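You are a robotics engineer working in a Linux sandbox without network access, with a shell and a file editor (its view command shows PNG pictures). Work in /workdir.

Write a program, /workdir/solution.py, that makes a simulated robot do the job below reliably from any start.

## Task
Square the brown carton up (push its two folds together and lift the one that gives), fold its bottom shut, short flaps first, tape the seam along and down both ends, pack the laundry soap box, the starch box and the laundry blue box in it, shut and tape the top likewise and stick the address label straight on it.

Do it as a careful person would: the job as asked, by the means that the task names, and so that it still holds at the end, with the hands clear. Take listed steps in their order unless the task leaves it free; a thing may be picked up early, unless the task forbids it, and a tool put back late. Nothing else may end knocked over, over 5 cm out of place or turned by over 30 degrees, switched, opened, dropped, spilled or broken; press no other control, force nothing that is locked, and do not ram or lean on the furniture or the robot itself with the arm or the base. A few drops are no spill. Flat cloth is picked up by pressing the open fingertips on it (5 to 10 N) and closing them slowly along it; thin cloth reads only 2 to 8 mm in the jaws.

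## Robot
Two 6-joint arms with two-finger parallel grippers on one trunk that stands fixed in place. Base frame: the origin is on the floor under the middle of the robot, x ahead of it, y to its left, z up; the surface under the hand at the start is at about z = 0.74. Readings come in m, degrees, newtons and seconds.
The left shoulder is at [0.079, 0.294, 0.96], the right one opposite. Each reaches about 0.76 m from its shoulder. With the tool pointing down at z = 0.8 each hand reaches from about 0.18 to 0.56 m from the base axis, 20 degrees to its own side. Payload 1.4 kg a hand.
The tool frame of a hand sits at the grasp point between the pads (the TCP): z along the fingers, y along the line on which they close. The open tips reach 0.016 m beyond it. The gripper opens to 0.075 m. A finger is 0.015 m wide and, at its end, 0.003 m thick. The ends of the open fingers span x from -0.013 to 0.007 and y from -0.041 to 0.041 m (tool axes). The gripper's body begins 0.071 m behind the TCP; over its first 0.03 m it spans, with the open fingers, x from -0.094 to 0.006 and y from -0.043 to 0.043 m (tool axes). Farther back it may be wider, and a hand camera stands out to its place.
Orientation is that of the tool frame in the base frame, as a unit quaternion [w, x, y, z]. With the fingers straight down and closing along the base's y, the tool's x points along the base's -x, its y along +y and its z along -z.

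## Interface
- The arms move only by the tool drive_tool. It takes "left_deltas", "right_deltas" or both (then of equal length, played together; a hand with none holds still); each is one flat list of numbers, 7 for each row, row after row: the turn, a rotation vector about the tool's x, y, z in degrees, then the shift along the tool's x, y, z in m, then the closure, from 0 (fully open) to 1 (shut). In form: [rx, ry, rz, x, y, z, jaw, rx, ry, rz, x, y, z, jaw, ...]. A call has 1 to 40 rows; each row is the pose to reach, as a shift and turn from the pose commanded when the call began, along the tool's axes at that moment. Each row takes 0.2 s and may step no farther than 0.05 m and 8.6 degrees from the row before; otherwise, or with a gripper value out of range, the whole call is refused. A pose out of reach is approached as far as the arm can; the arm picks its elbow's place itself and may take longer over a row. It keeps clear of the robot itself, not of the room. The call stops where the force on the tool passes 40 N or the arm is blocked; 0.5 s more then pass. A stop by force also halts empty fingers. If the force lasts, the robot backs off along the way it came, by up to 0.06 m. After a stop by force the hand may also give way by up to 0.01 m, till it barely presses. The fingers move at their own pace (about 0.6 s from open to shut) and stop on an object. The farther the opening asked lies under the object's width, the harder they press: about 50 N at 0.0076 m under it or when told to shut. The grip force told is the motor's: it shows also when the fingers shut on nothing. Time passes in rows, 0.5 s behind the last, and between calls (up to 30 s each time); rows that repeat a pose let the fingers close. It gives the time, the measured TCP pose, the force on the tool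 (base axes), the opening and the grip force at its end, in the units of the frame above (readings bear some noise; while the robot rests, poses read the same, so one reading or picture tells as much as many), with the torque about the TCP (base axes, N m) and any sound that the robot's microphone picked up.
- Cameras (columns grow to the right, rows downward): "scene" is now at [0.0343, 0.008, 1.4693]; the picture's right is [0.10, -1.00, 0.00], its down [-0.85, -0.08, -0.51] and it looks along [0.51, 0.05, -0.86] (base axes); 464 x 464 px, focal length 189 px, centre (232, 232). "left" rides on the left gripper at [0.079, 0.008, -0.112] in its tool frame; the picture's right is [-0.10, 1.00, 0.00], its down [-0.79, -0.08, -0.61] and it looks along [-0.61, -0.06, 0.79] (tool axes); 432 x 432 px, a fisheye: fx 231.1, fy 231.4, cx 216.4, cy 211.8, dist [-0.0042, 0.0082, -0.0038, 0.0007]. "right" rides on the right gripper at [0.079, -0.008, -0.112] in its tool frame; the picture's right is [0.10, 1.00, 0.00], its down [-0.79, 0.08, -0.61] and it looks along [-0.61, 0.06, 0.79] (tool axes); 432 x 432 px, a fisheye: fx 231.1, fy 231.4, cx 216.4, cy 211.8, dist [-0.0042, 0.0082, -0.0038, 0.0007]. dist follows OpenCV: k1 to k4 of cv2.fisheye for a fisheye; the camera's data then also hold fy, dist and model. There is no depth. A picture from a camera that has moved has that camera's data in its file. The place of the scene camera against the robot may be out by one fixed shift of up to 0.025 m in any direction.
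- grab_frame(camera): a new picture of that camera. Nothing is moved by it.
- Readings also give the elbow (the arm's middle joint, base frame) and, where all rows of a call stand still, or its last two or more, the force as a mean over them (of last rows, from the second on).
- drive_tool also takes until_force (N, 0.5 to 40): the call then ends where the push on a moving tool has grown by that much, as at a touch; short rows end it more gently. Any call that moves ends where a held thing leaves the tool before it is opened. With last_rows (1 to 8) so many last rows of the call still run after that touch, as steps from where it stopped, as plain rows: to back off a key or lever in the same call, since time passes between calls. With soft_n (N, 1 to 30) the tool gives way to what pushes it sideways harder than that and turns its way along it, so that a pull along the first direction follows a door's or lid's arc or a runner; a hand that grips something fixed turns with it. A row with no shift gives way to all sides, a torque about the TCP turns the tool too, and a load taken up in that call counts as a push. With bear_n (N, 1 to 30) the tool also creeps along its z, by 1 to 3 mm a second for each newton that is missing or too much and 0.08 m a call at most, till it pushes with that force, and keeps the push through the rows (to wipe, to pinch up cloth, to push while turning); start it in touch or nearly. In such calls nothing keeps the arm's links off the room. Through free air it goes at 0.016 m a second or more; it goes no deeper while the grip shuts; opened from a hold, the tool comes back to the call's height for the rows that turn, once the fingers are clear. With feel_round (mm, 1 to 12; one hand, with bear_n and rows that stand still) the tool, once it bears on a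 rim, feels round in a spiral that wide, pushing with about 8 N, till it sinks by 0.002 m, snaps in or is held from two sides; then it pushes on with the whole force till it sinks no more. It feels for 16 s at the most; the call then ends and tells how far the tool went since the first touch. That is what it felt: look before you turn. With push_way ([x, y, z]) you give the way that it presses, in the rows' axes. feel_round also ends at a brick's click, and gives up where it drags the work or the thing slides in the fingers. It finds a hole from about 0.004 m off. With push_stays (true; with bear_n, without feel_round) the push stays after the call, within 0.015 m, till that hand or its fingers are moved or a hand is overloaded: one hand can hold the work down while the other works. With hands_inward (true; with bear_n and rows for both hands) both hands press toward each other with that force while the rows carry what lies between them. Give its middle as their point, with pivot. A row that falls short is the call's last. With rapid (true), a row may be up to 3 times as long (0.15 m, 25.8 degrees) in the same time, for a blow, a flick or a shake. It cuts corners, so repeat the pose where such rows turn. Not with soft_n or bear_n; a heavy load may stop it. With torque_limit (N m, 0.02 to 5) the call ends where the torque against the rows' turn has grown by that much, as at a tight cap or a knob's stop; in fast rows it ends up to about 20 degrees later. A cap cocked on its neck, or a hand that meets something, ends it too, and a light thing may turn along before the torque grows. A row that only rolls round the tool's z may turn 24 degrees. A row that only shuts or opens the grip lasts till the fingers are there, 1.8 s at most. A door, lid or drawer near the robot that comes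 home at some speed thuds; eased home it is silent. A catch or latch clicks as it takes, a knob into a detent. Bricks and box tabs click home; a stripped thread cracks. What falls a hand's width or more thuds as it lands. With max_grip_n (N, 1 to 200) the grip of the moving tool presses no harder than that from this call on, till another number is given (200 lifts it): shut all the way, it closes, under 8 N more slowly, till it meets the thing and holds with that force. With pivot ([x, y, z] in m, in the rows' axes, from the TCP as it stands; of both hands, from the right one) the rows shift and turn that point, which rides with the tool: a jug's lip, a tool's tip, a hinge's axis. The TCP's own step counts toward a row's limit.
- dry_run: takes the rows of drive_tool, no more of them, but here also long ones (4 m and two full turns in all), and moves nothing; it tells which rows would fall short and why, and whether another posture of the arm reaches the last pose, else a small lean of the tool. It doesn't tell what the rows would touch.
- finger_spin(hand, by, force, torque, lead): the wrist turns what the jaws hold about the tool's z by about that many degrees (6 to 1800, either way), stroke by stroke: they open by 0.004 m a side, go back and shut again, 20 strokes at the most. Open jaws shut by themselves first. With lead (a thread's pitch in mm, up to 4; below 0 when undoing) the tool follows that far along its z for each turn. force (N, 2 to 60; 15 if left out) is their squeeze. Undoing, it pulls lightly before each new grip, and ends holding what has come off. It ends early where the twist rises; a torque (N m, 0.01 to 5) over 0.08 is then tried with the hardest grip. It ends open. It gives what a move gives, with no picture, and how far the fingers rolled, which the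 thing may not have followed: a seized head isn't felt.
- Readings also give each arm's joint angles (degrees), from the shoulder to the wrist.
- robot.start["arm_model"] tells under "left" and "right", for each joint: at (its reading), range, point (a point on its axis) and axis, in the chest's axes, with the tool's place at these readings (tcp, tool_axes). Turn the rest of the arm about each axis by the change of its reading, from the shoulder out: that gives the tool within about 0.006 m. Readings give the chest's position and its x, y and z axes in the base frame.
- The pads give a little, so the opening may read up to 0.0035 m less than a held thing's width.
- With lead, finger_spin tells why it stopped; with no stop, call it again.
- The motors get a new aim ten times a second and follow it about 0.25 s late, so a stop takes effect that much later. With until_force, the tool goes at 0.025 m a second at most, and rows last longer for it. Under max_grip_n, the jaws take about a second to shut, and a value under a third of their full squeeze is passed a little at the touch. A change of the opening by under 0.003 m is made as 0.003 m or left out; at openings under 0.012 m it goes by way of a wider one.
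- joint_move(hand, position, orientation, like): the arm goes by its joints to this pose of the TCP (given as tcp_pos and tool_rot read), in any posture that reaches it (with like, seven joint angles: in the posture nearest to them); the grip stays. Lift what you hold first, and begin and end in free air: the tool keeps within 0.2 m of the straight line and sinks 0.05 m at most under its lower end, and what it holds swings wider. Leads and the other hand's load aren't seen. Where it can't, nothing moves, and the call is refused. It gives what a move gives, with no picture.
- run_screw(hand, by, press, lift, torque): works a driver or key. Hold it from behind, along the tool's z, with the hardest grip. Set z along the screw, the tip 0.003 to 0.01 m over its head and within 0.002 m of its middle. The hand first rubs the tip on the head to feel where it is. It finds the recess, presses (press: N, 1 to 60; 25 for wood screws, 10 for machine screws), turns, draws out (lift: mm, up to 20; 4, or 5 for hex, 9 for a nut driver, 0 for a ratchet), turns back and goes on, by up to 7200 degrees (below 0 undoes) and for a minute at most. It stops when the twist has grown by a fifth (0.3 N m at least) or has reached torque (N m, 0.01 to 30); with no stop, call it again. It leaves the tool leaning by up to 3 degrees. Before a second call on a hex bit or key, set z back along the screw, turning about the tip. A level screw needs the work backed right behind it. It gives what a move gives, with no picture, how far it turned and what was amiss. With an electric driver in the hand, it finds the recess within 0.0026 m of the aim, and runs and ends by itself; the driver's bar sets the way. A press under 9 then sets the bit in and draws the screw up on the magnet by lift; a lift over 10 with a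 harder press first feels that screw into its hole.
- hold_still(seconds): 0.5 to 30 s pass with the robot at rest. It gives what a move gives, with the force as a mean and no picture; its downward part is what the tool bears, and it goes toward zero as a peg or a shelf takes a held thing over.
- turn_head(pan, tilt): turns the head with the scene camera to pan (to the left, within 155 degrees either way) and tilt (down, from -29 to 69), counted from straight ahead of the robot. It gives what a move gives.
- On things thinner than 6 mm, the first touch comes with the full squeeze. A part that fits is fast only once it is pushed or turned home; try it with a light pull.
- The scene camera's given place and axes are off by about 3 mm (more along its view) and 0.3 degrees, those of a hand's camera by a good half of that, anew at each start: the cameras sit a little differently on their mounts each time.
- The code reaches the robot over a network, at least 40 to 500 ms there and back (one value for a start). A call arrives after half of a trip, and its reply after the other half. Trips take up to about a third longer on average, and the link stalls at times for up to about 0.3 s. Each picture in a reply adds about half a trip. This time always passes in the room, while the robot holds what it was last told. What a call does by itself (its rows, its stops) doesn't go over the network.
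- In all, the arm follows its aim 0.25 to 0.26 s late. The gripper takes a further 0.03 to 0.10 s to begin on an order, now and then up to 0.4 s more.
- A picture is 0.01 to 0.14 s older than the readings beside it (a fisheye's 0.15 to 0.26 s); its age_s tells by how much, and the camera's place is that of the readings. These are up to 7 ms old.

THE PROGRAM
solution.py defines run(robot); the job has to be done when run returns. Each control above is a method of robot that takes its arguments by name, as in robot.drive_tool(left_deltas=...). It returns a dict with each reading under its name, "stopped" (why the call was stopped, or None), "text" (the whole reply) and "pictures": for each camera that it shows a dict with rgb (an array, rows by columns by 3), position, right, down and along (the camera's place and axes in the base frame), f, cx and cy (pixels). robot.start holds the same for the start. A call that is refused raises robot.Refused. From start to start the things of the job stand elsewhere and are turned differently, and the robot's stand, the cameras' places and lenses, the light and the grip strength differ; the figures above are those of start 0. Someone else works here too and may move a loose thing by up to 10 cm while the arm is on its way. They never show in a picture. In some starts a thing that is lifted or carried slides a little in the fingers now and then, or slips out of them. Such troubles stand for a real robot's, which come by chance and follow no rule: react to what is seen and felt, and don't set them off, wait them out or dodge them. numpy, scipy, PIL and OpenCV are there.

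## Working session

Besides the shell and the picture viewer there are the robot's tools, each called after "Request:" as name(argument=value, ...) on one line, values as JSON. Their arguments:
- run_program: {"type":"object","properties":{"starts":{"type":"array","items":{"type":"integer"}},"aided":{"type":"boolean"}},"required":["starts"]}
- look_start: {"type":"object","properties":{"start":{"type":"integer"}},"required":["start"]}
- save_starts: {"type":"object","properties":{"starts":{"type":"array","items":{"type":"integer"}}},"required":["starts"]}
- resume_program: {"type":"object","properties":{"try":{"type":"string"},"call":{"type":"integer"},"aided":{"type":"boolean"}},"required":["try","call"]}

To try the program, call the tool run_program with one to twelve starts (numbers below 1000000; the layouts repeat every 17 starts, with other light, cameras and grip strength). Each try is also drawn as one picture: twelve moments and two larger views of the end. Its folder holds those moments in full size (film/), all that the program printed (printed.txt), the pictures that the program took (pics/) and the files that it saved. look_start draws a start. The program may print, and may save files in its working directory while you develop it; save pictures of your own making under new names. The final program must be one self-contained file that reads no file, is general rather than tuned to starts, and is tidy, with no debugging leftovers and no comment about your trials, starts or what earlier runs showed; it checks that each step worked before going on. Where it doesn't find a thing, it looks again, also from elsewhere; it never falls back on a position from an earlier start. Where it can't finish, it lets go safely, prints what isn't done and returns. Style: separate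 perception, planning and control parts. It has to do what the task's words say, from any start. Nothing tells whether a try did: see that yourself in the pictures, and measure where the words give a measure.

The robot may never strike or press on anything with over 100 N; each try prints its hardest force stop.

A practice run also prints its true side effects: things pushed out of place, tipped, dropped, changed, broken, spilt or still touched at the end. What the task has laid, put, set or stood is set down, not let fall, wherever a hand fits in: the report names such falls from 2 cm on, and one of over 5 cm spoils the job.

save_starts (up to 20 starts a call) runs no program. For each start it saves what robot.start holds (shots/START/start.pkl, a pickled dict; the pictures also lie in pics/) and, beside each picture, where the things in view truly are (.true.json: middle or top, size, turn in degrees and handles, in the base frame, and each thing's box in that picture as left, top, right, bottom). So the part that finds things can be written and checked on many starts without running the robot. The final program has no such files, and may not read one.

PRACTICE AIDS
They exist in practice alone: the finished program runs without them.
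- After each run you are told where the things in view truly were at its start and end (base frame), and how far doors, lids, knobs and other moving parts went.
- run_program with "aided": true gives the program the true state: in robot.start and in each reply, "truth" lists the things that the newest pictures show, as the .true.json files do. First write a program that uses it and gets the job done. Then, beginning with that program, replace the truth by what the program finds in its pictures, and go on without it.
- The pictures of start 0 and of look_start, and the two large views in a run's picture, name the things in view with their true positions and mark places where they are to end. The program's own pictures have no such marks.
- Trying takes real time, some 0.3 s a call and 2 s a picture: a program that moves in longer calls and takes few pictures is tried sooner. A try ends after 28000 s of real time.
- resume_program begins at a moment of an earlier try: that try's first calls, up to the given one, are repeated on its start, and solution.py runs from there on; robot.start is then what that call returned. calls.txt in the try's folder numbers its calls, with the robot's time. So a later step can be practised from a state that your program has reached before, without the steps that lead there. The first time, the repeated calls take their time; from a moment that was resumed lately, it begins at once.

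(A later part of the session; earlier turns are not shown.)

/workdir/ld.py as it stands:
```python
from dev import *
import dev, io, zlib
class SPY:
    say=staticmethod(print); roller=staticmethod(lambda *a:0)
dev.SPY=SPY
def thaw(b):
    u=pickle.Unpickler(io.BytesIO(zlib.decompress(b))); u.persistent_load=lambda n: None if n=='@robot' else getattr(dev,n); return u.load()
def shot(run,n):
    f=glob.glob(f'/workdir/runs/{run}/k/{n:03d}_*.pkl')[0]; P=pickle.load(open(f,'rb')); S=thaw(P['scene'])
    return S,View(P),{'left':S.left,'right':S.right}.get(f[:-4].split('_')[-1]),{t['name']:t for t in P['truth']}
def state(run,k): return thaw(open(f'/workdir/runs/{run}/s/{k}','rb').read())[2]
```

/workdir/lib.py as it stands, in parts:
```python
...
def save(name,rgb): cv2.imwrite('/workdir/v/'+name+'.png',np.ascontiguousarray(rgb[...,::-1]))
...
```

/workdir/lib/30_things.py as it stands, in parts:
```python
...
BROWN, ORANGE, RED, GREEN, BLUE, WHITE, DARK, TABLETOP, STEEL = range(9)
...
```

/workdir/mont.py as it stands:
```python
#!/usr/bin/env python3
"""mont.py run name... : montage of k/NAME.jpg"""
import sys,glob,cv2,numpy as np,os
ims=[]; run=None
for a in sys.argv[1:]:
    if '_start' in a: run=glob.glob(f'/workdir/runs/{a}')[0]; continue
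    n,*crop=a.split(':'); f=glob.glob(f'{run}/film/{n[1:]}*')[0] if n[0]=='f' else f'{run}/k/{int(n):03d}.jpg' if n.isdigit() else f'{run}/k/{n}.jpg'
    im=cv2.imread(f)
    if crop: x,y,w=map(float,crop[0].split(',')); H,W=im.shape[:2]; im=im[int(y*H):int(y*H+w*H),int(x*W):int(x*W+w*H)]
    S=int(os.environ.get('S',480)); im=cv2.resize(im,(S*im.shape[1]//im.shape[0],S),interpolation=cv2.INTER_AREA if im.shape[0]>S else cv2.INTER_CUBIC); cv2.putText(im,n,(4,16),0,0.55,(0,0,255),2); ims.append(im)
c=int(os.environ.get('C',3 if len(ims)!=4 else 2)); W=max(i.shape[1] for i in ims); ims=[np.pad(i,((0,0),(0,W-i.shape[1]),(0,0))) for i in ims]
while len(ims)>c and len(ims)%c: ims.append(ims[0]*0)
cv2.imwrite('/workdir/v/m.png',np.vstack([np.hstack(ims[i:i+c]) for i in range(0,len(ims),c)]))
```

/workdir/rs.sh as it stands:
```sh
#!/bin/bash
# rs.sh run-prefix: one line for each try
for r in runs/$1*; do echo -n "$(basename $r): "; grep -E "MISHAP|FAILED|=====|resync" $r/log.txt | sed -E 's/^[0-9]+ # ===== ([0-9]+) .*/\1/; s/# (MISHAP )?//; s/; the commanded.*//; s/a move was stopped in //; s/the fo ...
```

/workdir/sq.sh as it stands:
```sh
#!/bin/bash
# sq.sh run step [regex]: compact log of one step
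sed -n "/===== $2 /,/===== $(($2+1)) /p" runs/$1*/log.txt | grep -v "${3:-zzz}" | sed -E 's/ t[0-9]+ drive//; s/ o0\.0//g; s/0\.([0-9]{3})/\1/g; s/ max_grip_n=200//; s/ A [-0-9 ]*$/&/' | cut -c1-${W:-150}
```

Request:
run_program(starts=[16,18,26,27,21,22,29,31], aided=true)

```text
start 16: the program ran to its end; ended at 1052 s after 573 calls; force stops 0; side effects: none; picture: runs/095_start16/film.png
truly, at the start (base frame, m): brown carton middle [0.504, -0.197, 0.742], turned -83.0 degrees; laundry soap box middle [0.443, 0.046, 0.755], turned 3.0 degrees; brown carton inside top [0.462, -0.202, 0.813], turned -83.0 degrees; starch box middle [0.579, -0.018, 0.758], turned 142.0 degrees; laundry blue box middle [0.678, 0.075, 0.757], turned 169.0 degrees; address label middle [0.7, -0.056, 0.815], turned -102.0 degrees; brown carton left bottom flap middle [0.421, -0.177, 0.748], turned to 0.0 degrees (shut 90.0, open 0.0); brown carton front bottom flap middle [0.421, -0.208, 0.742], turned to 0.0 degrees (shut 90.0, open 0.0); brown carton left wall middle [0.5, -0.167, 0.748], turned to 2.0 degrees (shut 90.0, open 0.0); brown carton back bottom flap middle [0.438, -0.346, 0.751], turned to 0.0 degrees (shut 90.0, open 0.0); brown carton back wall middle [0.522, -0.336, 0.751], turned to 178.0 degrees (shut 90.0, open 0.0); brown carton left top flap middle [0.58, -0.157, 0.748], turned to 0.0 degrees (shut 90.0, open 0.0); brown carton front top flap middle [0.587, -0.187, 0.742], turned to 0.0 degrees (shut 90.0, open 0.0)
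truly, at the end (base frame, m): brown carton middle [0.532, -0.106, 0.79], turned -54.0 degrees; brown carton inside top [0.474, -0.148, 0.748], turned -54.0 degrees; address label middle [0.488, -0.137, 0.84], turned -140.0 degrees
truly, parts that move: brown carton left bottom flap turns from 90 (shut) to 0 (open) degrees: 0 at the start, 0 to 142.4 on the way, 89.7 at the end; brown carton front bottom flap turns from 90 (shut) to 0 (open) degrees: 0 at the start, -1.5 to 90.4 on the way, 90 at the end; brown carton left wall turns from 90 (shut) to 0 (open) degrees: 2 at the start, 2 to 135 on the way, 88.5 at the end; brown carton back bottom flap turns from 90 (shut) to 0 (open) degrees: 0 at the start, -15.5 to 90.3 on the way, 90 at the end; brown carton back wall turns from 90 (shut) to 0 (open) degrees: 178 at the start, 45 to 178 on the way, 91.5 at the end; brown carton left top flap turns from 90 (shut) to 0 (open) degrees: 0 at the start, 0 to 132.6 on the way, 90 at the end; brown carton front top flap turns from 90 (shut) to 0 (open) degrees: 0 at the start, -14.8 to 90.4 on the way, 90.3 at the end; brown carton back top flap turns from 90 (shut) to 0 (open) degrees: 0 at the start, -1.5 to 90.4 on the way, 90.1 at the end
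Mishap: the hand has not got hold of the flap
The label covers 105% of its size on the carton and is 3.7 degrees off straight.
done 20

start 18: the program ran to its end; ended at 1051 s after 541 calls; force stops 0; side effects: none; picture: runs/095_start18/film.png
truly, at the start (base frame, m): laundry soap box middle [0.372, 0.26, 0.755], turned -2.0 degrees; brown carton inside top [0.504, -0.099, 0.813], turned -122.0 degrees; starch box middle [0.349, -0.026, 0.758], turned 8.0 degrees; laundry blue box middle [0.432, 0.166, 0.757], turned -160.0 degrees; address label middle [0.57, 0.127, 0.815], turned -57.0 degrees; brown carton back bottom flap middle [0.394, -0.195, 0.751], turned to 0.0 degrees (shut 90.0, open 0.0); brown carton right bottom flap middle [0.381, -0.223, 0.744], turned to -0.0 degrees (shut 90.0, open 0.0); brown carton front bottom flap middle [0.469, -0.077, 0.742], turned to 0.0 degrees (shut 90.0, open 0.0); brown carton back wall middle [0.465, -0.24, 0.751], turned to 178.0 degrees (shut 90.0, open 0.0); brown carton left bottom flap middle [0.488, -0.054, 0.748], turned to 0.0 degrees (shut 90.0, open 0.0); brown carton left wall middle [0.556, -0.096, 0.748], turned to 2.0 degrees (shut 90.0, open 0.0); brown carton back top flap middle [0.536, -0.285, 0.751], turned to 0.0 degrees (shut 90.0, open 0.0); label feeder middle [0.592, 0.142, 0.777], turned -57.0 degrees; brown carton left top flap middle [0.623, -0.139, 0.748], turned to 0.0 degrees (shut 90.0, open 0.0); blue tape gun middle [0.488, -0.453, 0.769], turned 5.0 degrees
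truly, at the end (base frame, m): brown carton middle [0.369, -0.198, 0.79], turned 127.0 degrees; brown carton inside top [0.426, -0.155, 0.748], turned 127.0 degrees; address label middle [0.405, -0.172, 0.84], turned -139.0 degrees
truly, parts that move: brown carton back bottom flap turns from 90 (shut) to 0 (open) degrees: 0 at the start, -19.2 to 90.4 on the way, 90 at the end; brown carton right bottom flap turns from 90 (shut) to 0 (open) degrees: -0 at the start, -1.5 to 144.1 on the way, 89.7 at the end; brown carton front bottom flap turns from 90 (shut) to 0 (open) degrees: 0 at the start, -1.5 to 90.4 on the way, 90 at the end; brown carton back wall turns from 90 (shut) to 0 (open) degrees: 178 at the start, 45 to 178 on the way, 92.8 at the end; brown carton left bottom flap turns from 90 (shut) to 0 (open) degrees: 0 at the start, 0 to 141.9 on the way, 89.7 at the end; brown carton left wall turns from 90 (shut) to 0 (open) degrees: 2 at the start, 2 to 135 on the way, 87.2 at the end; brown carton back top flap turns from 90 (shut) to 0 (open) degrees: 0 at the start, -26.8 to 90.4 on the way, 90.2 at the end; brown carton left top flap turns from 90 (shut) to 0 (open) degrees: 0 at the start, 0 to 129.2 on the way, 89.9 at the end
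The label covers 103% of its size on the carton and is 4.3 degrees off straight.
done 20

start 26: the program ran to its end; ended at 1062 s after 524 calls; force stops 0; side effects: none; picture: runs/095_start26/film.png
truly, at the start (base frame, m): brown carton middle [0.389, -0.046, 0.742], turned -104.0 degrees; laundry soap box middle [0.346, 0.198, 0.755], turned -71.0 degrees; brown carton inside top [0.348, -0.036, 0.813], turned -104.0 degrees; starch box middle [0.322, 0.378, 0.758], turned -30.0 degrees; laundry blue box middle [0.469, 0.107, 0.757], turned -4.0 degrees; address label middle [0.52, 0.222, 0.815], turned -98.0 degrees; brown carton front bottom flap middle [0.308, -0.026, 0.742], turned to 0.0 degrees (shut 90.0, open 0.0); brown carton left bottom flap middle [0.319, 0.002, 0.748], turned to 0.0 degrees (shut 90.0, open 0.0); brown carton back bottom flap middle [0.275, -0.162, 0.751], turned to 0.0 degrees (shut 90.0, open 0.0); brown carton left wall middle [0.396, -0.017, 0.748], turned to 2.0 degrees (shut 90.0, open 0.0); label feeder middle [0.546, 0.219, 0.777], turned -98.0 degrees; brown carton back wall middle [0.356, -0.182, 0.751], turned to 178.0 degrees (shut 90.0, open 0.0); brown carton left top flap middle [0.474, -0.035, 0.748], turned to 0.0 degrees (shut 90.0, open 0.0); brown carton front top flap middle [0.471, -0.066, 0.742], turned to 0.0 degrees (shut 90.0, open 0.0); brown carton back top flap middle [0.438, -0.202, 0.751], turned to 0.0 degrees (shut 90.0, open 0.0); blue tape gun middle [0.388, -0.403, 0.769], turned 5.0 degrees
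truly, at the end (base frame, m): brown carton middle [0.347, -0.224, 0.79], turned 127.0 degrees; brown carton inside top [0.404, -0.18, 0.748], turned 127.0 degrees; address label middle [0.386, -0.194, 0.84], turned -140.0 degrees; blue tape gun middle [0.398, -0.407, 0.769], turned 6.0 degrees; brown carton front top flap middle [0.375, -0.202, 0.838], turned to 90.2 degrees (shut 90.0, open 0.0)
truly, parts that move: brown carton front bottom flap turns from 90 (shut) to 0 (open) degrees: 0 at the start, -1.4 to 90.4 on the way, 90 at the end; brown carton left bottom flap turns from 90 (shut) to 0 (open) degrees: 0 at the start, 0 to 139.6 on the way, 89.7 at the end; brown carton back bottom flap turns from 90 (shut) to 0 (open) degrees: 0 at the start, -28.6 to 90.4 on the way, 90 at the end; brown carton left wall turns from 90 (shut) to 0 (open) degrees: 2 at the start, 2 to 135 on the way, 88 at the end; brown carton back wall turns from 90 (shut) to 0 (open) degrees: 178 at the start, 45 to 178 on the way, 92 at the end; brown carton left top flap turns from 90 (shut) to 0 (open) degrees: 0 at the start, 0 to 126.8 on the way, 89.8 at the end; brown carton front top flap turns from 90 (shut) to 0 (open) degrees: 0 at the start, 0 to 90.4 on the way, 90.2 at the end; brown carton back top flap turns from 90 (shut) to 0 (open) degrees: 0 at the start, -20.2 to 90.4 on the way, 90.2 at the end
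The label covers 104% of its size on the carton and is 2.6 degrees off straight.
done 20

start 27: the program ran to its end; ended at 1091 s after 535 calls; force stops 0; side effects: none; picture: runs/095_start27/film.png
truly, at the start (base frame, m): brown carton middle [0.333, 0.02, 0.742], turned -66.0 degrees; laundry soap box middle [0.253, 0.214, 0.755], turned -147.0 degrees; brown carton inside top [0.294, 0.003, 0.813], turned -66.0 degrees; starch box middle [0.361, 0.224, 0.758], turned -14.0 degrees; laundry blue box middle [0.283, 0.36, 0.757], turned -176.0 degrees; address label middle [0.483, 0.223, 0.815], turned -53.0 degrees; brown carton left bottom flap middle [0.247, 0.015, 0.748], turned to 0.0 degrees (shut 90.0, open 0.0); brown carton left wall middle [0.32, 0.047, 0.748], turned to 2.0 degrees (shut 90.0, open 0.0); brown carton front bottom flap middle [0.256, -0.015, 0.742], turned to 0.0 degrees (shut 90.0, open 0.0); brown carton left top flap middle [0.393, 0.08, 0.748], turned to 0.0 degrees (shut 90.0, open 0.0); brown carton front top flap middle [0.409, 0.055, 0.742], turned to 0.0 degrees (shut 90.0, open 0.0); brown carton back bottom flap middle [0.314, -0.142, 0.751], turned to 0.0 degrees (shut 90.0, open 0.0); brown carton back wall middle [0.39, -0.107, 0.751], turned to 178.0 degrees (shut 90.0, open 0.0); brown carton back top flap middle [0.467, -0.073, 0.751], turned to 0.0 degrees (shut 90.0, open 0.0); label feeder middle [0.504, 0.239, 0.777], turned -53.0 degrees
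truly, at the end (base frame, m): brown carton middle [0.468, -0.127, 0.79], turned -52.0 degrees; brown carton inside top [0.411, -0.171, 0.748], turned -52.0 degrees; address label middle [0.429, -0.162, 0.84], turned -144.0 degrees; blue tape gun middle [0.398, -0.41, 0.769], turned 5.0 degrees; brown carton back wall middle [0.356, -0.216, 0.79], turned to 90.9 degrees (shut 90.0, open 0.0); brown carton back top flap middle [0.384, -0.195, 0.838], turned to 90.1 degrees (shut 90.0, open 0.0)
truly, parts that move: brown carton left bottom flap turns from 90 (shut) to 0 (open) degrees: 0 at the start, 0 to 142.5 on the way, 89.7 at the end; brown carton left wall turns from 90 (shut) to 0 (open) degrees: 2 at the start, 2 to 135 on the way, 89.1 at the end; brown carton front bottom flap turns from 90 (shut) to 0 (open) degrees: 0 at the start, -1.5 to 90.4 on the way, 90 at the end; brown carton left top flap turns from 90 (shut) to 0 (open) degrees: 0 at the start, 0 to 128.6 on the way, 90 at the end; brown carton front top flap turns from 90 (shut) to 0 (open) degrees: 0 at the start, -19.8 to 90.4 on the way, 90.3 at the end; brown carton back bottom flap turns from 90 (shut) to 0 (open) degrees: 0 at the start, -31 to 90.4 on the way, 90 at the end; brown carton back wall turns from 90 (shut) to 0 (open) degrees: 178 at the start, 45 to 178 on the way, 90.9 at the end; brown carton back top flap turns from 90 (shut) to 0 (open) degrees: 0 at the start, -0.4 to 90.4 on the way, 90.1 at the end
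The label covers 105% of its size on the carton and is 1.6 degrees off straight.
done 20

start 21: the program ran to its end; ended at 903 s after 541 calls; force stops 0; side effects: none; picture: runs/095_start21/film.png
truly, at the start (base frame, m): brown carton middle [0.47, -0.187, 0.742], turned -85.0 degrees; laundry soap box middle [0.387, 0.256, 0.755], turned -7.0 degrees; brown carton inside top [0.428, -0.191, 0.813], turned -85.0 degrees; starch box middle [0.484, 0.056, 0.758], turned 106.0 degrees; laundry blue box middle [0.477, -0.032, 0.757], turned 16.0 degrees; address label middle [0.588, 0.15, 0.815], turned -97.0 degrees; brown carton left bottom flap middle [0.388, -0.165, 0.748], turned to 0.0 degrees (shut 90.0, open 0.0); brown carton front bottom flap middle [0.387, -0.195, 0.742], turned to 0.0 degrees (shut 90.0, open 0.0); brown carton left wall middle [0.467, -0.157, 0.748], turned to 2.0 degrees (shut 90.0, open 0.0); brown carton back bottom flap middle [0.4, -0.334, 0.751], turned to 0.0 degrees (shut 90.0, open 0.0); brown carton left top flap middle [0.547, -0.149, 0.748], turned to 0.0 degrees (shut 90.0, open 0.0); brown carton back wall middle [0.484, -0.326, 0.751], turned to 178.0 degrees (shut 90.0, open 0.0); brown carton front top flap middle [0.554, -0.179, 0.742], turned to 0.0 degrees (shut 90.0, open 0.0); label feeder middle [0.614, 0.147, 0.777], turned -97.0 degrees; brown carton back top flap middle [0.567, -0.318, 0.751], turned to 0.0 degrees (shut 90.0, open 0.0)
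truly, at the end (base frame, m): brown carton middle [0.472, -0.099, 0.79], turned -52.0 degrees; brown carton inside top [0.416, -0.144, 0.748], turned -52.0 degrees; address label middle [0.435, -0.129, 0.84], turned -143.0 degrees
truly, parts that move: brown carton left bottom flap turns from 90 (shut) to 0 (open) degrees: 0 at the start, 0 to 139.8 on the way, 89.7 at the end; brown carton front bottom flap turns from 90 (shut) to 0 (open) degrees: 0 at the start, -1.5 to 90.4 on the way, 90 at the end; brown carton left wall turns from 90 (shut) to 0 (open) degrees: 2 at the start, 2 to 135 on the way, 87.9 at the end; brown carton back bottom flap turns from 90 (shut) to 0 (open) degrees: 0 at the start, -19 to 90.3 on the way, 90 at the end; brown carton left top flap turns from 90 (shut) to 0 (open) degrees: 0 at the start, 0 to 129 on the way, 90 at the end; brown carton back wall turns from 90 (shut) to 0 (open) degrees: 178 at the start, 45 to 178 on the way, 92.1 at the end; brown carton front top flap turns from 90 (shut) to 0 (open) degrees: 0 at the start, -20.1 to 90.3 on the way, 90.3 at the end; brown carton back top flap turns from 90 (shut) to 0 (open) degrees: 0 at the start, -0.5 to 90.4 on the way, 90.1 at the end
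The label covers 106% of its size on the carton and is 1.2 degrees off straight.
done 20

start 22: the program ran to its end; ended at 989 s after 558 calls; force stops 0; side effects: none; picture: runs/095_start22/film.png
truly, at the start (base frame, m): brown carton middle [0.431, -0.103, 0.742], turned -56.0 degrees; laundry soap box middle [0.341, 0.11, 0.755], turned -89.0 degrees; brown carton inside top [0.396, -0.127, 0.813], turned -56.0 degrees; starch box middle [0.489, 0.152, 0.758], turned 89.0 degrees; laundry blue box middle [0.408, 0.132, 0.757], turned -81.0 degrees; address label middle [0.597, 0.08, 0.815], turned -90.0 degrees; brown carton left bottom flap middle [0.347, -0.123, 0.748], turned to 0.0 degrees (shut 90.0, open 0.0); brown carton front bottom flap middle [0.361, -0.15, 0.742], turned to 0.0 degrees (shut 90.0, open 0.0); brown carton left wall middle [0.414, -0.078, 0.748], turned to 2.0 degrees (shut 90.0, open 0.0); brown carton back bottom flap middle [0.438, -0.266, 0.751], turned to 0.0 degrees (shut 90.0, open 0.0); brown carton left top flap middle [0.481, -0.034, 0.748], turned to 0.0 degrees (shut 90.0, open 0.0); brown carton front top flap middle [0.5, -0.057, 0.742], turned to 0.0 degrees (shut 90.0, open 0.0); brown carton back wall middle [0.508, -0.22, 0.751], turned to 178.0 degrees (shut 90.0, open 0.0); label feeder middle [0.623, 0.08, 0.777], turned -90.0 degrees; brown carton back top flap middle [0.578, -0.173, 0.751], turned to 0.0 degrees (shut 90.0, open 0.0)
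truly, at the end (base frame, m): brown carton middle [0.496, -0.121, 0.79], turned -51.0 degrees; brown carton inside top [0.441, -0.166, 0.748], turned -51.0 degrees; address label middle [0.457, -0.152, 0.84], turned -140.0 degrees
truly, parts that move: brown carton left bottom flap turns from 90 (shut) to 0 (open) degrees: 0 at the start, 0 to 139.6 on the way, 89.7 at the end; brown carton front bottom flap turns from 90 (shut) to 0 (open) degrees: 0 at the start, -1.5 to 90.4 on the way, 90 at the end; brown carton left wall turns from 90 (shut) to 0 (open) degrees: 2 at the start, 2 to 135 on the way, 87.8 at the end; brown carton back bottom flap turns from 90 (shut) to 0 (open) degrees: 0 at the start, -19.4 to 90.3 on the way, 90 at the end; brown carton left top flap turns from 90 (shut) to 0 (open) degrees: 0 at the start, 0 to 131.7 on the way, 90 at the end; brown carton front top flap turns from 90 (shut) to 0 (open) degrees: 0 at the start, -19.7 to 90.3 on the way, 90.3 at the end; brown carton back wall turns from 90 (shut) to 0 (open) degrees: 178 at the start, 45 to 178 on the way, 92.2 at the end; brown carton back top flap turns from 90 (shut) to 0 (open) degrees: 0 at the start, 0 to 90.4 on the way, 90.1 at the end
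The label covers 104% of its size on the carton and is 0.0 degrees off straight.
done 20

start 29: the program ran to its end; ended at 299 s after 116 calls; force stops 0; side effects: none; picture: runs/095_start29/film.png
truly, at the start (base frame, m): brown carton middle [0.47, -0.18, 0.742], turned -90.0 degrees; laundry soap box middle [0.326, 0.03, 0.755], turned -90.0 degrees; brown carton inside top [0.428, -0.18, 0.813], turned -90.0 degrees; starch box middle [0.353, 0.202, 0.758], turned 81.0 degrees; laundry blue box middle [0.465, 0.214, 0.757], turned -158.0 degrees; address label middle [0.58, 0.06, 0.815], turned -90.0 degrees; brown carton left bottom flap middle [0.39, -0.15, 0.748], turned to 0.0 degrees (shut 90.0, open 0.0); brown carton front bottom flap middle [0.386, -0.18, 0.742], turned to 0.0 degrees (shut 90.0, open 0.0); brown carton left wall middle [0.47, -0.15, 0.748], turned to 2.0 degrees (shut 90.0, open 0.0); brown carton back bottom flap middle [0.386, -0.32, 0.751], turned to 0.0 degrees (shut 90.0, open 0.0); label feeder middle [0.606, 0.06, 0.777], turned -90.0 degrees; brown carton back wall middle [0.47, -0.32, 0.751], turned to 178.0 degrees (shut 90.0, open 0.0); brown carton left top flap middle [0.55, -0.15, 0.748], turned to 0.0 degrees (shut 90.0, open 0.0); brown carton front top flap middle [0.554, -0.18, 0.742], turned to 0.0 degrees (shut 90.0, open 0.0); brown carton back top flap middle [0.554, -0.32, 0.751], turned to 0.0 degrees (shut 90.0, open 0.0)
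truly, at the end (base frame, m): brown carton middle [0.353, -0.238, 0.859], turned -57.0 degrees; laundry soap box middle [0.326, 0.03, 0.755], turned -90.0 degrees; brown carton inside top [0.413, -0.199, 0.901], turned -57.0 degrees; starch box middle [0.353, 0.202, 0.758], turned 81.0 degrees; address label middle [0.58, 0.06, 0.815], turned -90.0 degrees; brown carton left bottom flap middle [0.377, -0.146, 0.913], turned to 74.6 degrees (shut 90.0, open 0.0); brown carton back bottom flap middle [0.479, -0.165, 0.943], turned to -3.4 degrees (shut 90.0, open 0.0); brown carton left wall middle [0.36, -0.116, 0.859], turned to 86.9 degrees (shut 90.0, open 0.0); brown carton back wall middle [0.477, -0.166, 0.859], turned to 93.1 degrees (shut 90.0, open 0.0); brown carton front bottom flap middle [0.352, -0.238, 0.943], turned to -1.4 degrees (shut 90.0, open 0.0); brown carton left top flap middle [0.36, -0.116, 0.779], turned to -0.0 degrees (shut 90.0, open 0.0); brown carton right bottom flap middle [0.453, -0.258, 0.914], turned to 72.6 degrees (shut 90.0, open 0.0); brown carton back top flap middle [0.477, -0.166, 0.775], turned to 0.6 degrees (shut 90.0, open 0.0); brown carton right wall middle [0.47, -0.287, 0.859], turned to 86.9 degrees (shut 90.0, open 0.0); brown carton front top flap middle [0.353, -0.237, 0.775], turned to 0.8 degrees (shut 90.0, open 0.0); label feeder middle [0.606, 0.06, 0.777], turned -90.0 degrees
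truly, parts that move: brown carton left bottom flap turns from 90 (shut) to 0 (open) degrees: 0 at the start, 0 to 142 on the way, 74.6 at the end; brown carton front bottom flap turns from 90 (shut) to 0 (open) degrees: 0 at the start, -1.4 to 0 on the way, -1.4 at the end; brown carton left wall turns from 90 (shut) to 0 (open) degrees: 2 at the start, 2 to 135 on the way, 86.9 at the end; brown carton back bottom flap turns from 90 (shut) to 0 (open) degrees: 0 at the start, -15 to 0 on the way, -3.4 at the end; brown carton back wall turns from 90 (shut) to 0 (open) degrees: 178 at the start, 45 to 178 on the way, 93.1 at the end; brown carton left top flap turns from 90 (shut) to 0 (open) degrees: 0 at the start, 0 to 0 on the way, -0 at the end; brown carton front top flap turns from 90 (shut) to 0 (open) degrees: 0 at the start, 0 to 1.3 on the way, 0.8 at the end; brown carton back top flap turns from 90 (shut) to 0 (open) degrees: 0 at the start, 0 to 0.6 on the way, 0.6 at the end
Mishap: the carton is not where it should be
Mishap: the carton is not where it should be
Mishap: the carton is not where it should be
Mishap: the carton is not where it should be
Mishap: the carton is not where it should be
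FAILED 6 fold the long flaps of the bottom the carton is not where it should be

start 31: the program ran to its end; ended at 1205 s after 553 calls; force stops 0; side effects: none; picture: runs/095_start31/film.png
truly, at the start (base frame, m): brown carton middle [0.337, -0.164, 0.742], turned -75.0 degrees; laundry soap box middle [0.468, 0.249, 0.755], turned -4.0 degrees; brown carton inside top [0.296, -0.175, 0.813], turned -75.0 degrees; starch box middle [0.333, 0.058, 0.758], turned 55.0 degrees; laundry blue box middle [0.322, 0.25, 0.757], turned -122.0 degrees; address label middle [0.505, 0.065, 0.815], turned -85.0 degrees; brown carton left wall middle [0.329, -0.135, 0.748], turned to 2.0 degrees (shut 90.0, open 0.0); brown carton left bottom flap middle [0.252, -0.156, 0.748], turned to 0.0 degrees (shut 90.0, open 0.0); brown carton front bottom flap middle [0.256, -0.186, 0.742], turned to 0.0 degrees (shut 90.0, open 0.0); brown carton left top flap middle [0.406, -0.114, 0.748], turned to 0.0 degrees (shut 90.0, open 0.0); brown carton front top flap middle [0.418, -0.142, 0.742], turned to 0.0 degrees (shut 90.0, open 0.0); brown carton back wall middle [0.373, -0.299, 0.751], turned to 178.0 degrees (shut 90.0, open 0.0); brown carton back bottom flap middle [0.292, -0.321, 0.751], turned to 0.0 degrees (shut 90.0, open 0.0); brown carton back top flap middle [0.454, -0.278, 0.751], turned to 0.0 degrees (shut 90.0, open 0.0); label feeder middle [0.531, 0.067, 0.777], turned -85.0 degrees; blue tape gun middle [0.438, -0.503, 0.769], turned 5.0 degrees
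truly, at the end (base frame, m): brown carton middle [0.471, -0.101, 0.79], turned -54.0 degrees; brown carton inside top [0.413, -0.144, 0.748], turned -54.0 degrees; address label middle [0.434, -0.129, 0.84], turned -143.0 degrees; blue tape gun middle [0.44, -0.506, 0.769], turned 5.0 degrees
truly, parts that move: brown carton left wall turns from 90 (shut) to 0 (open) degrees: 2 at the start, 2 to 135 on the way, 89.3 at the end; brown carton left bottom flap turns from 90 (shut) to 0 (open) degrees: 0 at the start, 0 to 141 on the way, 89.7 at the end; brown carton front bottom flap turns from 90 (shut) to 0 (open) degrees: 0 at the start, -1.5 to 90.4 on the way, 90 at the end; brown carton left top flap turns from 90 (shut) to 0 (open) degrees: 0 at the start, 0 to 128.2 on the way, 90 at the end; brown carton front top flap turns from 90 (shut) to 0 (open) degrees: 0 at the start, -24.4 to 90.4 on the way, 90.3 at the end; brown carton back wall turns from 90 (shut) to 0 (open) degrees: 178 at the start, 45 to 178 on the way, 90.7 at the end; brown carton back bottom flap turns from 90 (shut) to 0 (open) degrees: 0 at the start, -17.9 to 90.3 on the way, 90 at the end; brown carton back top flap turns from 90 (shut) to 0 (open) degrees: 0 at the start, -0.1 to 90.4 on the way, 90 at the end
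Mishap: the right hand finds no clear way
The label covers 105% of its size on the carton and is 1.2 degrees off straight.
done 20
```

```bash
cd /workdir; ./rs.sh 095; W=170 ./sq.sh 095_start29 6 | grep -v "plan_view\|turn_\|resync\|joint hand" | head -50
```

```text
095_start16: 0|1|2|3|72 the hand has not got hold of the flap|4|5|6|7|8|9|271 resync left [-0.4  0.7  2.  -2.5 -1.2 -0.8]|10|11|328 resync right [-0.3  1.1 -1.8  0.8 -0.2 -0.3]|12|13|14|15|16|17|18|542 resync right [ 0.1 -0.7  2.  -1.3  0.2 -0.3]|19|20|573 ===== end real 1509|

095_start18: 0|1|2|3|4|5|6|7|8|9|10|11|12|13|14|15|16|17|18|19|20|541 ===== end real 1528|

095_start21: 0|1|2|3|4|78 resync right [ 0.4 -0.8  1.9 -1.   0.2  0.1]|5|87 resync left [ 0.  -0.7  1.8 -2.1 -0.   0. ]|6|7|8|9|10|289 resync right [ 0.1  1.5 -3.2  1.9 -0.1  0. ]|11|12|13|14|15|366 resync left [ 0.7  0.3 -1.9  1.8  0.2  0.5]|16|417 resync right [ 0.  -0.9  1.8 -0.3  0.2  0.1]|17|18|19|20|541 ===== end real 1308|

095_start22: 0|1|2|3|4|5|6|7|8|9|10|292 resync right [ 0.7  1.3 -2.4  1.6  0.3  0. ]|11|12|367 resync right [-0.4  0.6 -1.9  1.  -0.4 -0.3]|13|14|15|16|17|18|19|20|558 ===== end real 1397|

095_start26: 0|1|2|3|4|5|6|7|8|9|10|11|12|13|14|15|16|17|18|19|20|524 ===== end real 1486|

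095_start27: 0|1|2|3|4|5|6|7|8|228 resync left [ 0.5 -1.5  2.5 -1.1 -0.4 -0.1]|9|10|11|296 resync left [ 0.4  0.5 -1.8  1.1  0.1 -0.3]|299 resync right [ 0.7 -0.8  1.8 -0.8 -0.2  0.4]|12|13|14|15|16|17|18|19|20|535 ===== end real 1539|

095_start29: 0|1|2|3|58 resync left [ 0.9  0.8 -2.1  1.1  0.3  0.2]|4|5|6|77 the carton is not where it should be|86 the carton is not where it should be|95 the carton is not where it should be|104 the carton is not where it should be|113 the carton is not where it should be|113 FAILED Failed('the carton is not where it should be') |

095_start31: 0|1|2|3|4|74 resync left [ 0.  -2.   3.1 -2.2  0.3  0.2]|5|6|7|218 the right hand finds no clear way|8|9|10|272 resync left [-0.1 -1.   2.4 -2.2  0.3 -0.2]|11|12|13|14|15|16|17|18|19|20|553 ===== end real 1650|

73 # ===== 6 fold the long flaps of the bottom real 186
73 # plan_long_flaps left c3.3 skew=78 last=64 left c2.2 skew=60 last=74 right c3.4 lean=15 inset=045 turn=0 right c1.0 along=025 turn=0 lean=22 (0s)
74 R25 R[140 -510 1.000 F -0 -1 1] 
75 L21 L[404 -053 986 F -1 1 1 o38.5] 
76 look left gun 67/0.00 carton 106/0.30 [-8 -5 1] A 87 70 -3 69 0 0 0 0 0
77 look left gun 67/0.00 carton 106/0.28 [-8 -5 1] A 87 70 -3 69 0 0 0 0 0
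77 # MISHAP the carton is not where it should be
78 t172 hold_ seconds=1 
79 L21 L[121 533 999 F 0 0 -1 o38.5] 
80 look scene carton 104/0.80 [-8 -4 1] A 87 70 -3 70 0 0 0 0 0
81 R27 R[281 -181 1.024 F 1 1 -0] 
82 look right carton 170/0.90 [-7 -5 1] A 87 71 -3 70 0 0 0 0 0
82 look right carton 170/0.90 [-6 -5 1] A 87 71 -4 70 0 0 0 0 0
83 R25 R[141 -512 996 F 0 -2 1] 
83 # plan_long_flaps left c3.2 skew=78 last=70 left c2.2 skew=60 last=74 right c3.3 lean=15 inset=045 turn=0 right c0.8 along=025 turn=0 lean=16 (0s)
84 L21 L[413 -050 984 F -2 1 1 o38.5] 
85 look left gun 67/0.00 carton 82/0.23 [-6 -5 1] A 87 71 -4 70 0 0 0 0 0
86 look left gun 67/0.00 carton 82/0.23 [-6 -5 1] A 87 71 -4 70 0 0 0 0 0
86 # MISHAP the carton is not where it should be
87 t204 hold_ seconds=1 
88 L21 L[121 532 1.003 F -0 -1 -3 o38.5] 
89 look scene carton 104/0.82 [-8 -4 1] A 87 72 -4 70 0 0 0 0 0
90 R27 R[282 -180 1.020 F 0 2 1] 
91 look right carton 171/0.90 [-6 -5 1] A 87 72 -4 70 0 0 0 0 0
91 look right carton 170/0.90 [-6 -5 1] A 87 72 -4 70 -1 0 0 0 0
92 R25 R[141 -510 997 F -0 3 -0] 
92 # plan_long_flaps left c3.1 skew=78 last=70 left c2.2 skew=60 last=74 right c3.2 lean=15 inset=045 turn=0 right c0.8 along=025 turn=0 lean=16 (0s)
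93 L21 L[413 -053 981 F -1 1 2 o38.5] 
94 look left gun 67/0.00 carton 84/0.22 [-6 -5 1] A 87 72 -4 70 -1 0 0 0 0
95 look left gun 67/0.00 carton 85/0.22 [-6 -5 1] A 87 72 -4 70 -1 0 0 0 0
95 # MISHAP the carton is not where it should be
96 t236 hold_ seconds=1 
97 L21 L[119 530 1.006 F 0 1 0 o38.5] 
98 look scene carton 104/0.82 [-8 -4 1] A 87 72 -4 70 -1 0 0 0 0
99 R27 R[280 -180 1.018 F 1 2 2] 
100 look right carton 175/0.90 [-6 -5 1] A 87 72 -4 70 -1 0 0 0 0
100 look right carton 173/0.90 [-6 -5 1] A 87 71 -4 70 -1 0 0 0 0
101 R25 R[141 -511 997 F -1 2 -1] 
101 # plan_long_flaps left c3.0 skew=78 last=70 left c2.3 skew=60 last=74 right c3.1 lean=15 inset=045 turn=0 right c0.8 along=025 turn=0 lean=16 (0s)
102 L21 L[408 -051 982 F -3 1 -0 o38.5] 
103 look left gun 67/0.00 carton 85/0.22 [-6 -5 1] A 87 71 -4 70 -1 0 0 0 0
104 look left gun 67/0.00 carton 85/0.22 [-6 -5 1] A 87 71 -4 70 -1 0 0 0 0
104 # MISHAP the carton is not where it should be
105 t267 hold_ seconds=1 
106 L21 L[120 535 1.004 F -0 -0 -1 o38.5] 
107 look scene carton 104/0.83 [-8 -4 1] A 87 71 -4 70 -1 0 0 0 0
108 R27 R[281 -179 1.020 F -0 1 2] 
109 look right carton 171/0.89 [-6 -5 1] A 87 72 -4 70 -1 0 0 0 0
109 look right carton 172/0.89 [-6 -5 1] A 87 72 -4 70 -1 0 0 0 0
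110 R25 R[140 -512 995 F -0 2 -1] 
```

```bash
cd /workdir; S=420 C=3 ./mont.py 095_start29 76 85 82; grep "look left" runs/095_start29/log.txt | cut -c1-150 | head -14
```

```text
24 look left carton 95/0.93 [-9 -4 -0] A 2 0 0 0 0 0 0 0 0
28 look left carton 95/0.92 [-10 -5 -0] A 2 0 0 0 0 0 0 0 0
49 look left carton 127/0.61 [-5 -5 -0] A 80 0 0 0 0 0 0 0 0
76 look left gun 67/0.00 carton 106/0.30 [-8 -5 1] A 87 70 -3 69 0 0 0 0 0
77 look left gun 67/0.00 carton 106/0.28 [-8 -5 1] A 87 70 -3 69 0 0 0 0 0
85 look left gun 67/0.00 carton 82/0.23 [-6 -5 1] A 87 71 -4 70 0 0 0 0 0
86 look left gun 67/0.00 carton 82/0.23 [-6 -5 1] A 87 71 -4 70 0 0 0 0 0
94 look left gun 67/0.00 carton 84/0.22 [-6 -5 1] A 87 72 -4 70 -1 0 0 0 0
95 look left gun 67/0.00 carton 85/0.22 [-6 -5 1] A 87 72 -4 70 -1 0 0 0 0
103 look left gun 67/0.00 carton 85/0.22 [-6 -5 1] A 87 71 -4 70 -1 0 0 0 0
104 look left gun 67/0.00 carton 85/0.22 [-6 -5 1] A 87 71 -4 70 -1 0 0 0 0
112 look left gun 67/0.00 carton 83/0.22 [-6 -5 1] A 87 72 -4 70 -1 0 0 0 0
113 look left gun 67/0.00 carton 83/0.22 [-6 -5 1] A 87 72 -4 70 -1 0 0 0 0
```

View /workdir/v/m.png

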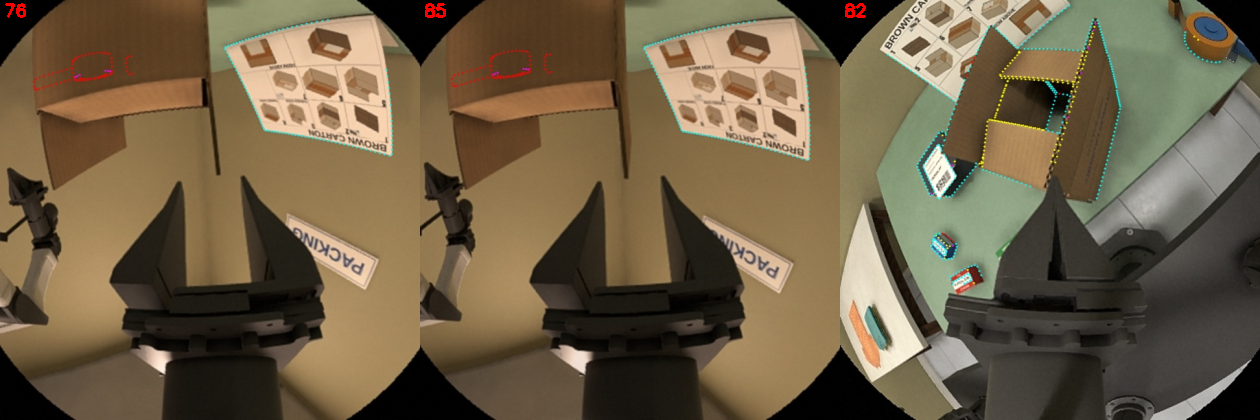

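```bash
cd /workdir; sed -n 30,270p lib/40_perception.py
```

```text
class View:
    """A picture with its camera. `pose` is the camera's place as best known."""

    def __init__(self, picture):
        self.rgb = np.asarray(picture["rgb"], np.float32)
        axes = np.column_stack([picture["right"], picture["down"], picture["along"]])
        self.given = self.pose = Pose(picture["position"], Rotation.from_matrix(axes).as_matrix())
        self.focal = vec(picture["f"], picture.get("fy", picture["f"]))
        self.centre = vec(picture["cx"], picture["cy"]) - 0.5
        self.dist = np.asarray(picture["dist"], float) if picture.get("model") == "fisheye" else None
        self.shares = colour_shares(self.rgb)
        self.size = vec(*self.rgb.shape[1::-1])

    def _bent(self, angle):
        return angle * (1 + sum(k * angle ** (2 * i + 2) for i, k in enumerate(self.dist)))

    def project(self, points):
        q = (points - self.pose.p) @ self.pose.R
        if self.dist is None:
            return q[..., :2] / np.maximum(q[..., 2:], 1e-3) * self.focal + self.centre
        radius = np.maximum(np.linalg.norm(q[..., :2], axis=-1, keepdims=True), 1e-9)
        return q[..., :2] / radius * self._bent(np.arctan2(radius, q[..., 2:])) * self.focal + self.centre

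    def rays(self, pixels):
        q = (pixels - self.centre) / self.focal
        radius = np.maximum(np.linalg.norm(q, axis=-1, keepdims=True), 1e-9)
        angle = np.arctan(radius) if self.dist is None else 2 * radius - self._bent(radius)
        return np.concatenate([q / radius * np.sin(angle), np.cos(angle)], axis=-1) @ self.pose.R.T

    def on_level(self, pixels, z):
        rays = self.rays(pixels)
        return self.pose.p + rays * (z - self.pose.p[2]) / np.minimum(rays[..., 2:], -0.05)

    def shows(self, pixels):
        inside = np.all((pixels > 4) & (pixels < self.size - 5), axis=-1)
        return inside & (self.dist is None or np.linalg.norm(pixels - self.centre, axis=-1) < 0.53 * self.size[0])

    def hidden(self, points, balls):
        """Which points lie behind the balls."""
        sight, to_ball = points - self.pose.p, balls[:, :3] - self.pose.p
        ahead = np.linalg.norm(to_ball, axis=1) > balls[:, 3] + 0.045
        along = np.clip(sight @ to_ball.T / (sight ** 2).sum(axis=1, keepdims=True), 0, 1)
        miss = along ** 2 * (sight ** 2).sum(axis=1, keepdims=True) - 2 * along * (sight @ to_ball.T) + (to_ball ** 2).sum(axis=1)
        return np.any((miss < (balls[:, 3] + 0.003) ** 2) & ahead, axis=1)


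def sample(image, pixels):
    flat = pixels.reshape(len(pixels), -1, 2).astype(np.float32)
    values = cv2.remap(image, flat[..., 0], flat[..., 1], cv2.INTER_LINEAR, borderMode=cv2.BORDER_REPLICATE)
    return values.reshape(pixels.shape[:-1] + image.shape[2:])


EDGES = np.array([(a, b) for a in CORNERS for b in CORNERS if (b - a).sum() == 2 and (b >= a).all()])


class Outline:
    """Points on the edges of the things that a view should show, with the normals toward their outside."""

    def __init__(self, view, things, balls):
        owned = [(index, block) for index, thing in enumerate(things) for block in thing.blocks()]
        solids = Solids([block for _, block in owned])
        lengths = solids.half @ (EDGES[:, 1] - EDGES[:, 0]).T
        pitch = 5 * np.maximum(np.linalg.norm(solids.p - view.pose.p, axis=1), 0.2) / view.focal[0]
        counts = np.where(lengths > 0.007, np.ceil(lengths / pitch[:, None]), 0).astype(int).ravel()
        edge = np.repeat(np.arange(len(counts)), counts)
        place = (np.arange(len(edge)) - np.repeat(np.cumsum(counts) - counts, counts) + 0.5) / counts[edge]
        start, stop = EDGES[edge % len(EDGES)].transpose(1, 0, 2)
        block, local = edge // len(EDGES), start + place[:, None] * (stop - start)
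        points = self.world(solids, block, local)
        pixels = view.project(points)
        tangent = view.project(self.world(solids, block, local + 0.001 * (stop - start) / lengths.ravel()[edge, None])) - pixels
        depth = np.linalg.norm(points - view.pose.p, axis=1)
        stretch = np.linalg.norm(tangent, axis=1)
        normal = tangent[:, ::-1] * (1, -1) / (stretch[:, None] + 1e-9)
        keep = view.shows(pixels) & (stretch * depth > 0.0003 * view.focal[0])
        keep[keep] = ~view.hidden(points[keep], balls)
        edge, block, local, pixels, normal, depth = (x[keep] for x in (edge, block, local, pixels, normal, depth))

        def beside(offset):
            first, distance, face = solids.cast(view.pose.p, view.rays(pixels + offset * normal))
            return np.r_[[b.colour for b in solids.blocks], -1][first], distance, face, first

        near = [beside(-0.03), beside(0.03)]
        flip = (near[1][1] < near[0][1] - 0.002) | ((near[1][3] == block) & (near[0][3] != block))
        normal[flip] *= -1
        inner, outer, far_inner, far_outer = beside(-0.03), beside(0.03), beside(-2.0), beside(2.0)
        border = inner[0] != outer[0]
        step = outer[1] > inner[1] + 0.006
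        crease = np.abs((inner[2] * outer[2]).sum(axis=1)) < 0.8
        narrow = (far_outer[0] != outer[0]) | (far_inner[0] != inner[0])
        keep = (inner[3] == block) & (np.abs(inner[1] - depth) < 0.002) & (border | ((step | crease) & ~narrow))
        self.things, self.owner = things, np.array([index for index, _ in owned])[block[keep]]
        self.block, self.local, self.pixels, self.normal = block[keep], local[keep], pixels[keep], normal[keep]
        self.colour, self.border, self.rim = inner[0][keep], border[keep], (border & step)[keep]
        self.noise = np.hypot(0.5, 0.0008 * view.focal[0] / depth[keep])
        self.weight = np.bincount(edge[keep], minlength=1)[edge[keep]] ** -0.6 * np.where(self.border, 1.0, 0.5)

    @staticmethod
    def world(solids, block, local):
        return solids.p[block] + np.einsum("nij,nj->ni", solids.R[block], local * solids.half[block])

    def points(self, blocks):
        return self.world(Solids([block for group in blocks for block in group]), self.block, self.local)

    def candidates(self, view, reach, count=5):
        """Offsets along the normals at which the picture has fitting edges, and how well they fit."""
        offsets = np.arange(-reach - 3.0, reach + 3.1)
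        line = self.pixels[:, None] + offsets[:, None] * self.normal[:, None]
        tangent = (self.normal[:, ::-1] * (1, -1))[:, None]
        rgb = sum(sample(view.rgb, line + side * tangent) for side in (-2, -1, 0, 1, 2)) / 5
        share = np.zeros(line.shape[:2])
        for colour in np.unique(self.colour):
            image = view.shares[colour] if colour != BROWN else np.maximum(view.shares[BROWN], 0.35 * view.shares[DARK])
            share[self.colour == colour] = sample(image, line[self.colour == colour])
        slope = np.linalg.norm(rgb[:, 2:] - rgb[:, :-2], axis=-1)
        before, at, after = slope[:, 1:-3], slope[:, 2:-2], slope[:, 3:-1]
        contrast = ramp(at / (30 + np.linalg.norm(rgb[:, 3:-3], axis=-1)), 0.02, 0.12)
        inside, outside = np.maximum(share[:, :-6], share[:, 1:-5]), np.minimum(share[:, 6:], share[:, 5:-1])
        other = np.where(self.border[:, None], 1.03 - outside, 0.03 + np.maximum(share[:, 6:], share[:, 5:-1]))
        quality = ((at > before) & (at >= after)) * contrast * (0.02 + inside) * other
        where = offsets[3:-3] + 0.5 * (after - before) / np.maximum(2 * at - before - after, 1e-6) * (quality > 0)
        best = np.argsort(-quality * np.exp(-0.5 * (where / reach) ** 2), axis=1)[:, :count]
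        return np.take_along_axis(where, best, 1), np.take_along_axis(quality, best, 1)


def match_edges(outline, where, quality, slopes, start, tries):
    """The likeliest unit-normal z for which the outline, shifted by slopes @ (z - start), lies on the candidates.

    Returns z, how surely each point is matched, and the score.
    """
    spread = np.linalg.norm(slopes, axis=1)
    z = np.vstack([start, np.random.default_rng(0).normal(size=(20 * (tries - 1), len(start)))])
    for blur in (0.5, 0.3, 0.18, 0.1, 0.05, 0.02, 0.0, 0.0, 0.0)[0 if tries > 1 else 4:]:
        width = np.hypot(outline.noise, blur * spread)
        miss = where - ((z - start) @ slopes.T)[..., None]
        likely = quality * np.exp(-0.5 * (miss / (1.3 * width[:, None])) ** 2)
        total = likely.sum(axis=2) + 0.08
        score = np.log(total / 0.08) @ outline.weight - 0.5 * (z ** 2).sum(axis=1)
        best = np.union1d([0], np.argsort(-score)[:tries - 1])
        z, likely, total, score = z[best], likely[best], total[best], score[best]
        trust = likely * (outline.weight / width ** 2 / total)[..., None]
        pull = (trust * (where + (slopes @ start)[:, None])).sum(axis=2) @ slopes
        stiffness = (slopes.T * trust.sum(axis=2)[:, None]) @ slopes + np.eye(len(start))
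        z = np.linalg.solve(stiffness, pull[..., None])[..., 0]
    best = np.argmax(score)
    return z[best], 1 - 0.08 / total[best], stiffness[best]


class Mount:
    """How the scene camera truly stands against its data."""

    SPREAD = vec(0.013, 0.013, 0.013, 0.4, 0.4, 0.4)

    def __init__(self):
        self.values = np.zeros(6)

    def set(self, values):
        self.values = values

    def true(self, given):
        return Pose(given.p + self.values[:3], from_rotvec(self.values[3:]) @ given.R)


class Belief:
    """One Kalman filter over the errors of the cameras and arms and the places of all things."""

    def __init__(self, unknowns):
        self.unknowns = unknowns
        stops = np.cumsum([len(unknown.values) for unknown in unknowns])
        self.slots = [np.arange(stop - len(unknown.values), stop) for unknown, stop in zip(unknowns, stops)]
        self.cov = np.zeros((stops[-1], stops[-1]))

    def slots_of(self, unknown):
        return self.slots[self.unknowns.index(unknown)]

    def loosen(self, unknown, spread, first=0):
        slots = self.slots_of(unknown)[first:first + len(spread)]
        self.cov[slots, slots] += np.square(spread)

    def renew(self, unknown, spread, first=0):
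        slots = self.slots_of(unknown)[first:first + len(spread)]
        self.cov[slots], self.cov[:, slots] = 0, 0
        self.loosen(unknown, spread, first)

    def spread(self, unknown):
        return np.sqrt(np.diag(self.cov)[self.slots_of(unknown)])

    def snapshot(self):
        return self._values(), self.cov.copy()

    def restore(self, snapshot):
        self._set(snapshot[0].copy())
        self.cov = snapshot[1].copy()

    def _values(self):
        return np.concatenate([unknown.values for unknown in self.unknowns])

    def _set(self, values):
        for unknown, slots in zip(self.unknowns, self.slots):
            unknown.set(values[slots])

    def _slopes(self, view, outline, carrier, camera):
        """Pixels by which each point of the outline moves along its normal for a unit of each unknown."""
        blocks = [thing.blocks() for thing in outline.things]
        slopes = np.zeros((len(outline.pixels), len(self.cov)))
        for unknown, slots in zip(self.unknowns, self.slots):
            moved = [unknown in (thing, thing.holder) and np.any(outline.owner == index) for index, thing in enumerate(outline.things)]
            values = unknown.values
            for slot in slots[np.diag(self.cov)[slots] > 0] if unknown is carrier or any(moved) else ():
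                unknown.set(values + 1e-3 * (step := math.sqrt(self.cov[slot, slot])) * (slots == slot))
                view.pose = camera()
                points = outline.points([thing.blocks() if go else old for thing, go, old in zip(outline.things, moved, blocks)])
                slopes[:, slot] = ((view.project(points) - outline.pixels) * outline.normal).sum(axis=1) / (1e-3 * step)
            unknown.set(values)
        view.pose = camera()
        return slopes

    def update(self, view, carrier, camera, things, balls):
        """Fits the things' edges to a view. Returns for each thing how much of its border is in view and the share found."""
        prior = self._values()
        power, axes = np.linalg.eigh(self.cov)
        root = axes[:, power > 1e-13] * np.sqrt(power[power > 1e-13])
        z = np.zeros(root.shape[1])
        for attempt in range(5):
            view.pose = camera()
            outline = Outline(view, things, balls())
            if len(outline.pixels) < 8:
                self._set(prior)
                return {thing: (0, 0.0) for thing in things}
            slopes = self._slopes(view, outline, carrier, camera) @ root
            spread = np.percentile(np.linalg.norm(slopes, axis=1), 97)
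            tries = 10 if attempt < 2 and spread > 1.5 else 1
            where, quality = outline.candidates(view, int(np.clip(3 * spread if tries > 1 else 0, 6, 70)))
            before, (z, matched, stiffness) = z, match_edges(outline, where, quality, slopes, z, tries)
            self._set(prior + root @ z)
            if np.abs(slopes @ (z - before)).max() < 1.5:
                break
        self.cov = root @ np.linalg.solve(stiffness, root.T)
        view.pose, view.outline, view.matched = camera(), outline, matched
        rims = [outline.rim & (outline.owner == index) for index in range(len(things))]
        return {thing: (int(rim.sum()), float(matched[rim].sum() / max(rim.sum(), 1))) for thing, rim in zip(things, rims)}
```

```bash
cd /workdir; cat > t4.py <<'E'
from ld import *; from dev import *
import sys
ims=[]
for n in (24,49,76,82):
    S,view,arm,truth=shot('095_start29',n)
    light = np.log(cv2.GaussianBlur(view.rgb, (0, 0), 0.7) + 6)
    red, blue, bright = light[..., 0] - light[..., 1], light[..., 2] - light[..., 1], light.max(axis=2)
    table = (red < -0.03) & (red > -0.3) & (blue < -0.1) & (blue > -0.4) & (bright > 4.3)
    print(n,table.mean(),[np.median(x[table]) for x in (red, blue, bright)])
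    if n==76:
        for nm,(x,y) in dict(wall=(260,170),wall2=(130,200),card=(100,40),card2=(100,150),card3=(130,100),table=(260,20),table2=(370,30),leaf=(290,90)).items(): print(nm,red[y,x].round(2),blue[y,x].round(2),bright[y,x].round(2))
        ims=[view.rgb.astype(np.uint8)]+[cv2.cvtColor(np.uint8(255*x),cv2.COLOR_GRAY2BGR) for x in (view.shares[BROWN],table*1.0)]
save('m',np.hstack(ims))
E
python3 t4.py
```

```text
24 0.013953189300411523 [np.float32(-0.032093763), np.float32(-0.29168367), np.float32(4.9637213)]
49 0.005444101508916324 [np.float32(-0.031862736), np.float32(-0.29082322), np.float32(4.935542)]
76 0.0004715363511659808 [np.float32(-0.031545162), np.float32(-0.29679775), np.float32(5.0158772)]
wall 0.19 -0.41 4.99
wall2 0.2 -0.4 5.07
card 0.34 -0.52 4.54
card2 0.36 -0.49 4.69
card3 0.36 -0.45 5.16
table -0.02 -0.3 5.04
table2 0.16 -0.18 5.44
leaf 0.18 -0.22 5.39
82 0.2026159550754458 [np.float32(-0.12608814), np.float32(-0.21524525), np.float32(5.0305)]
```

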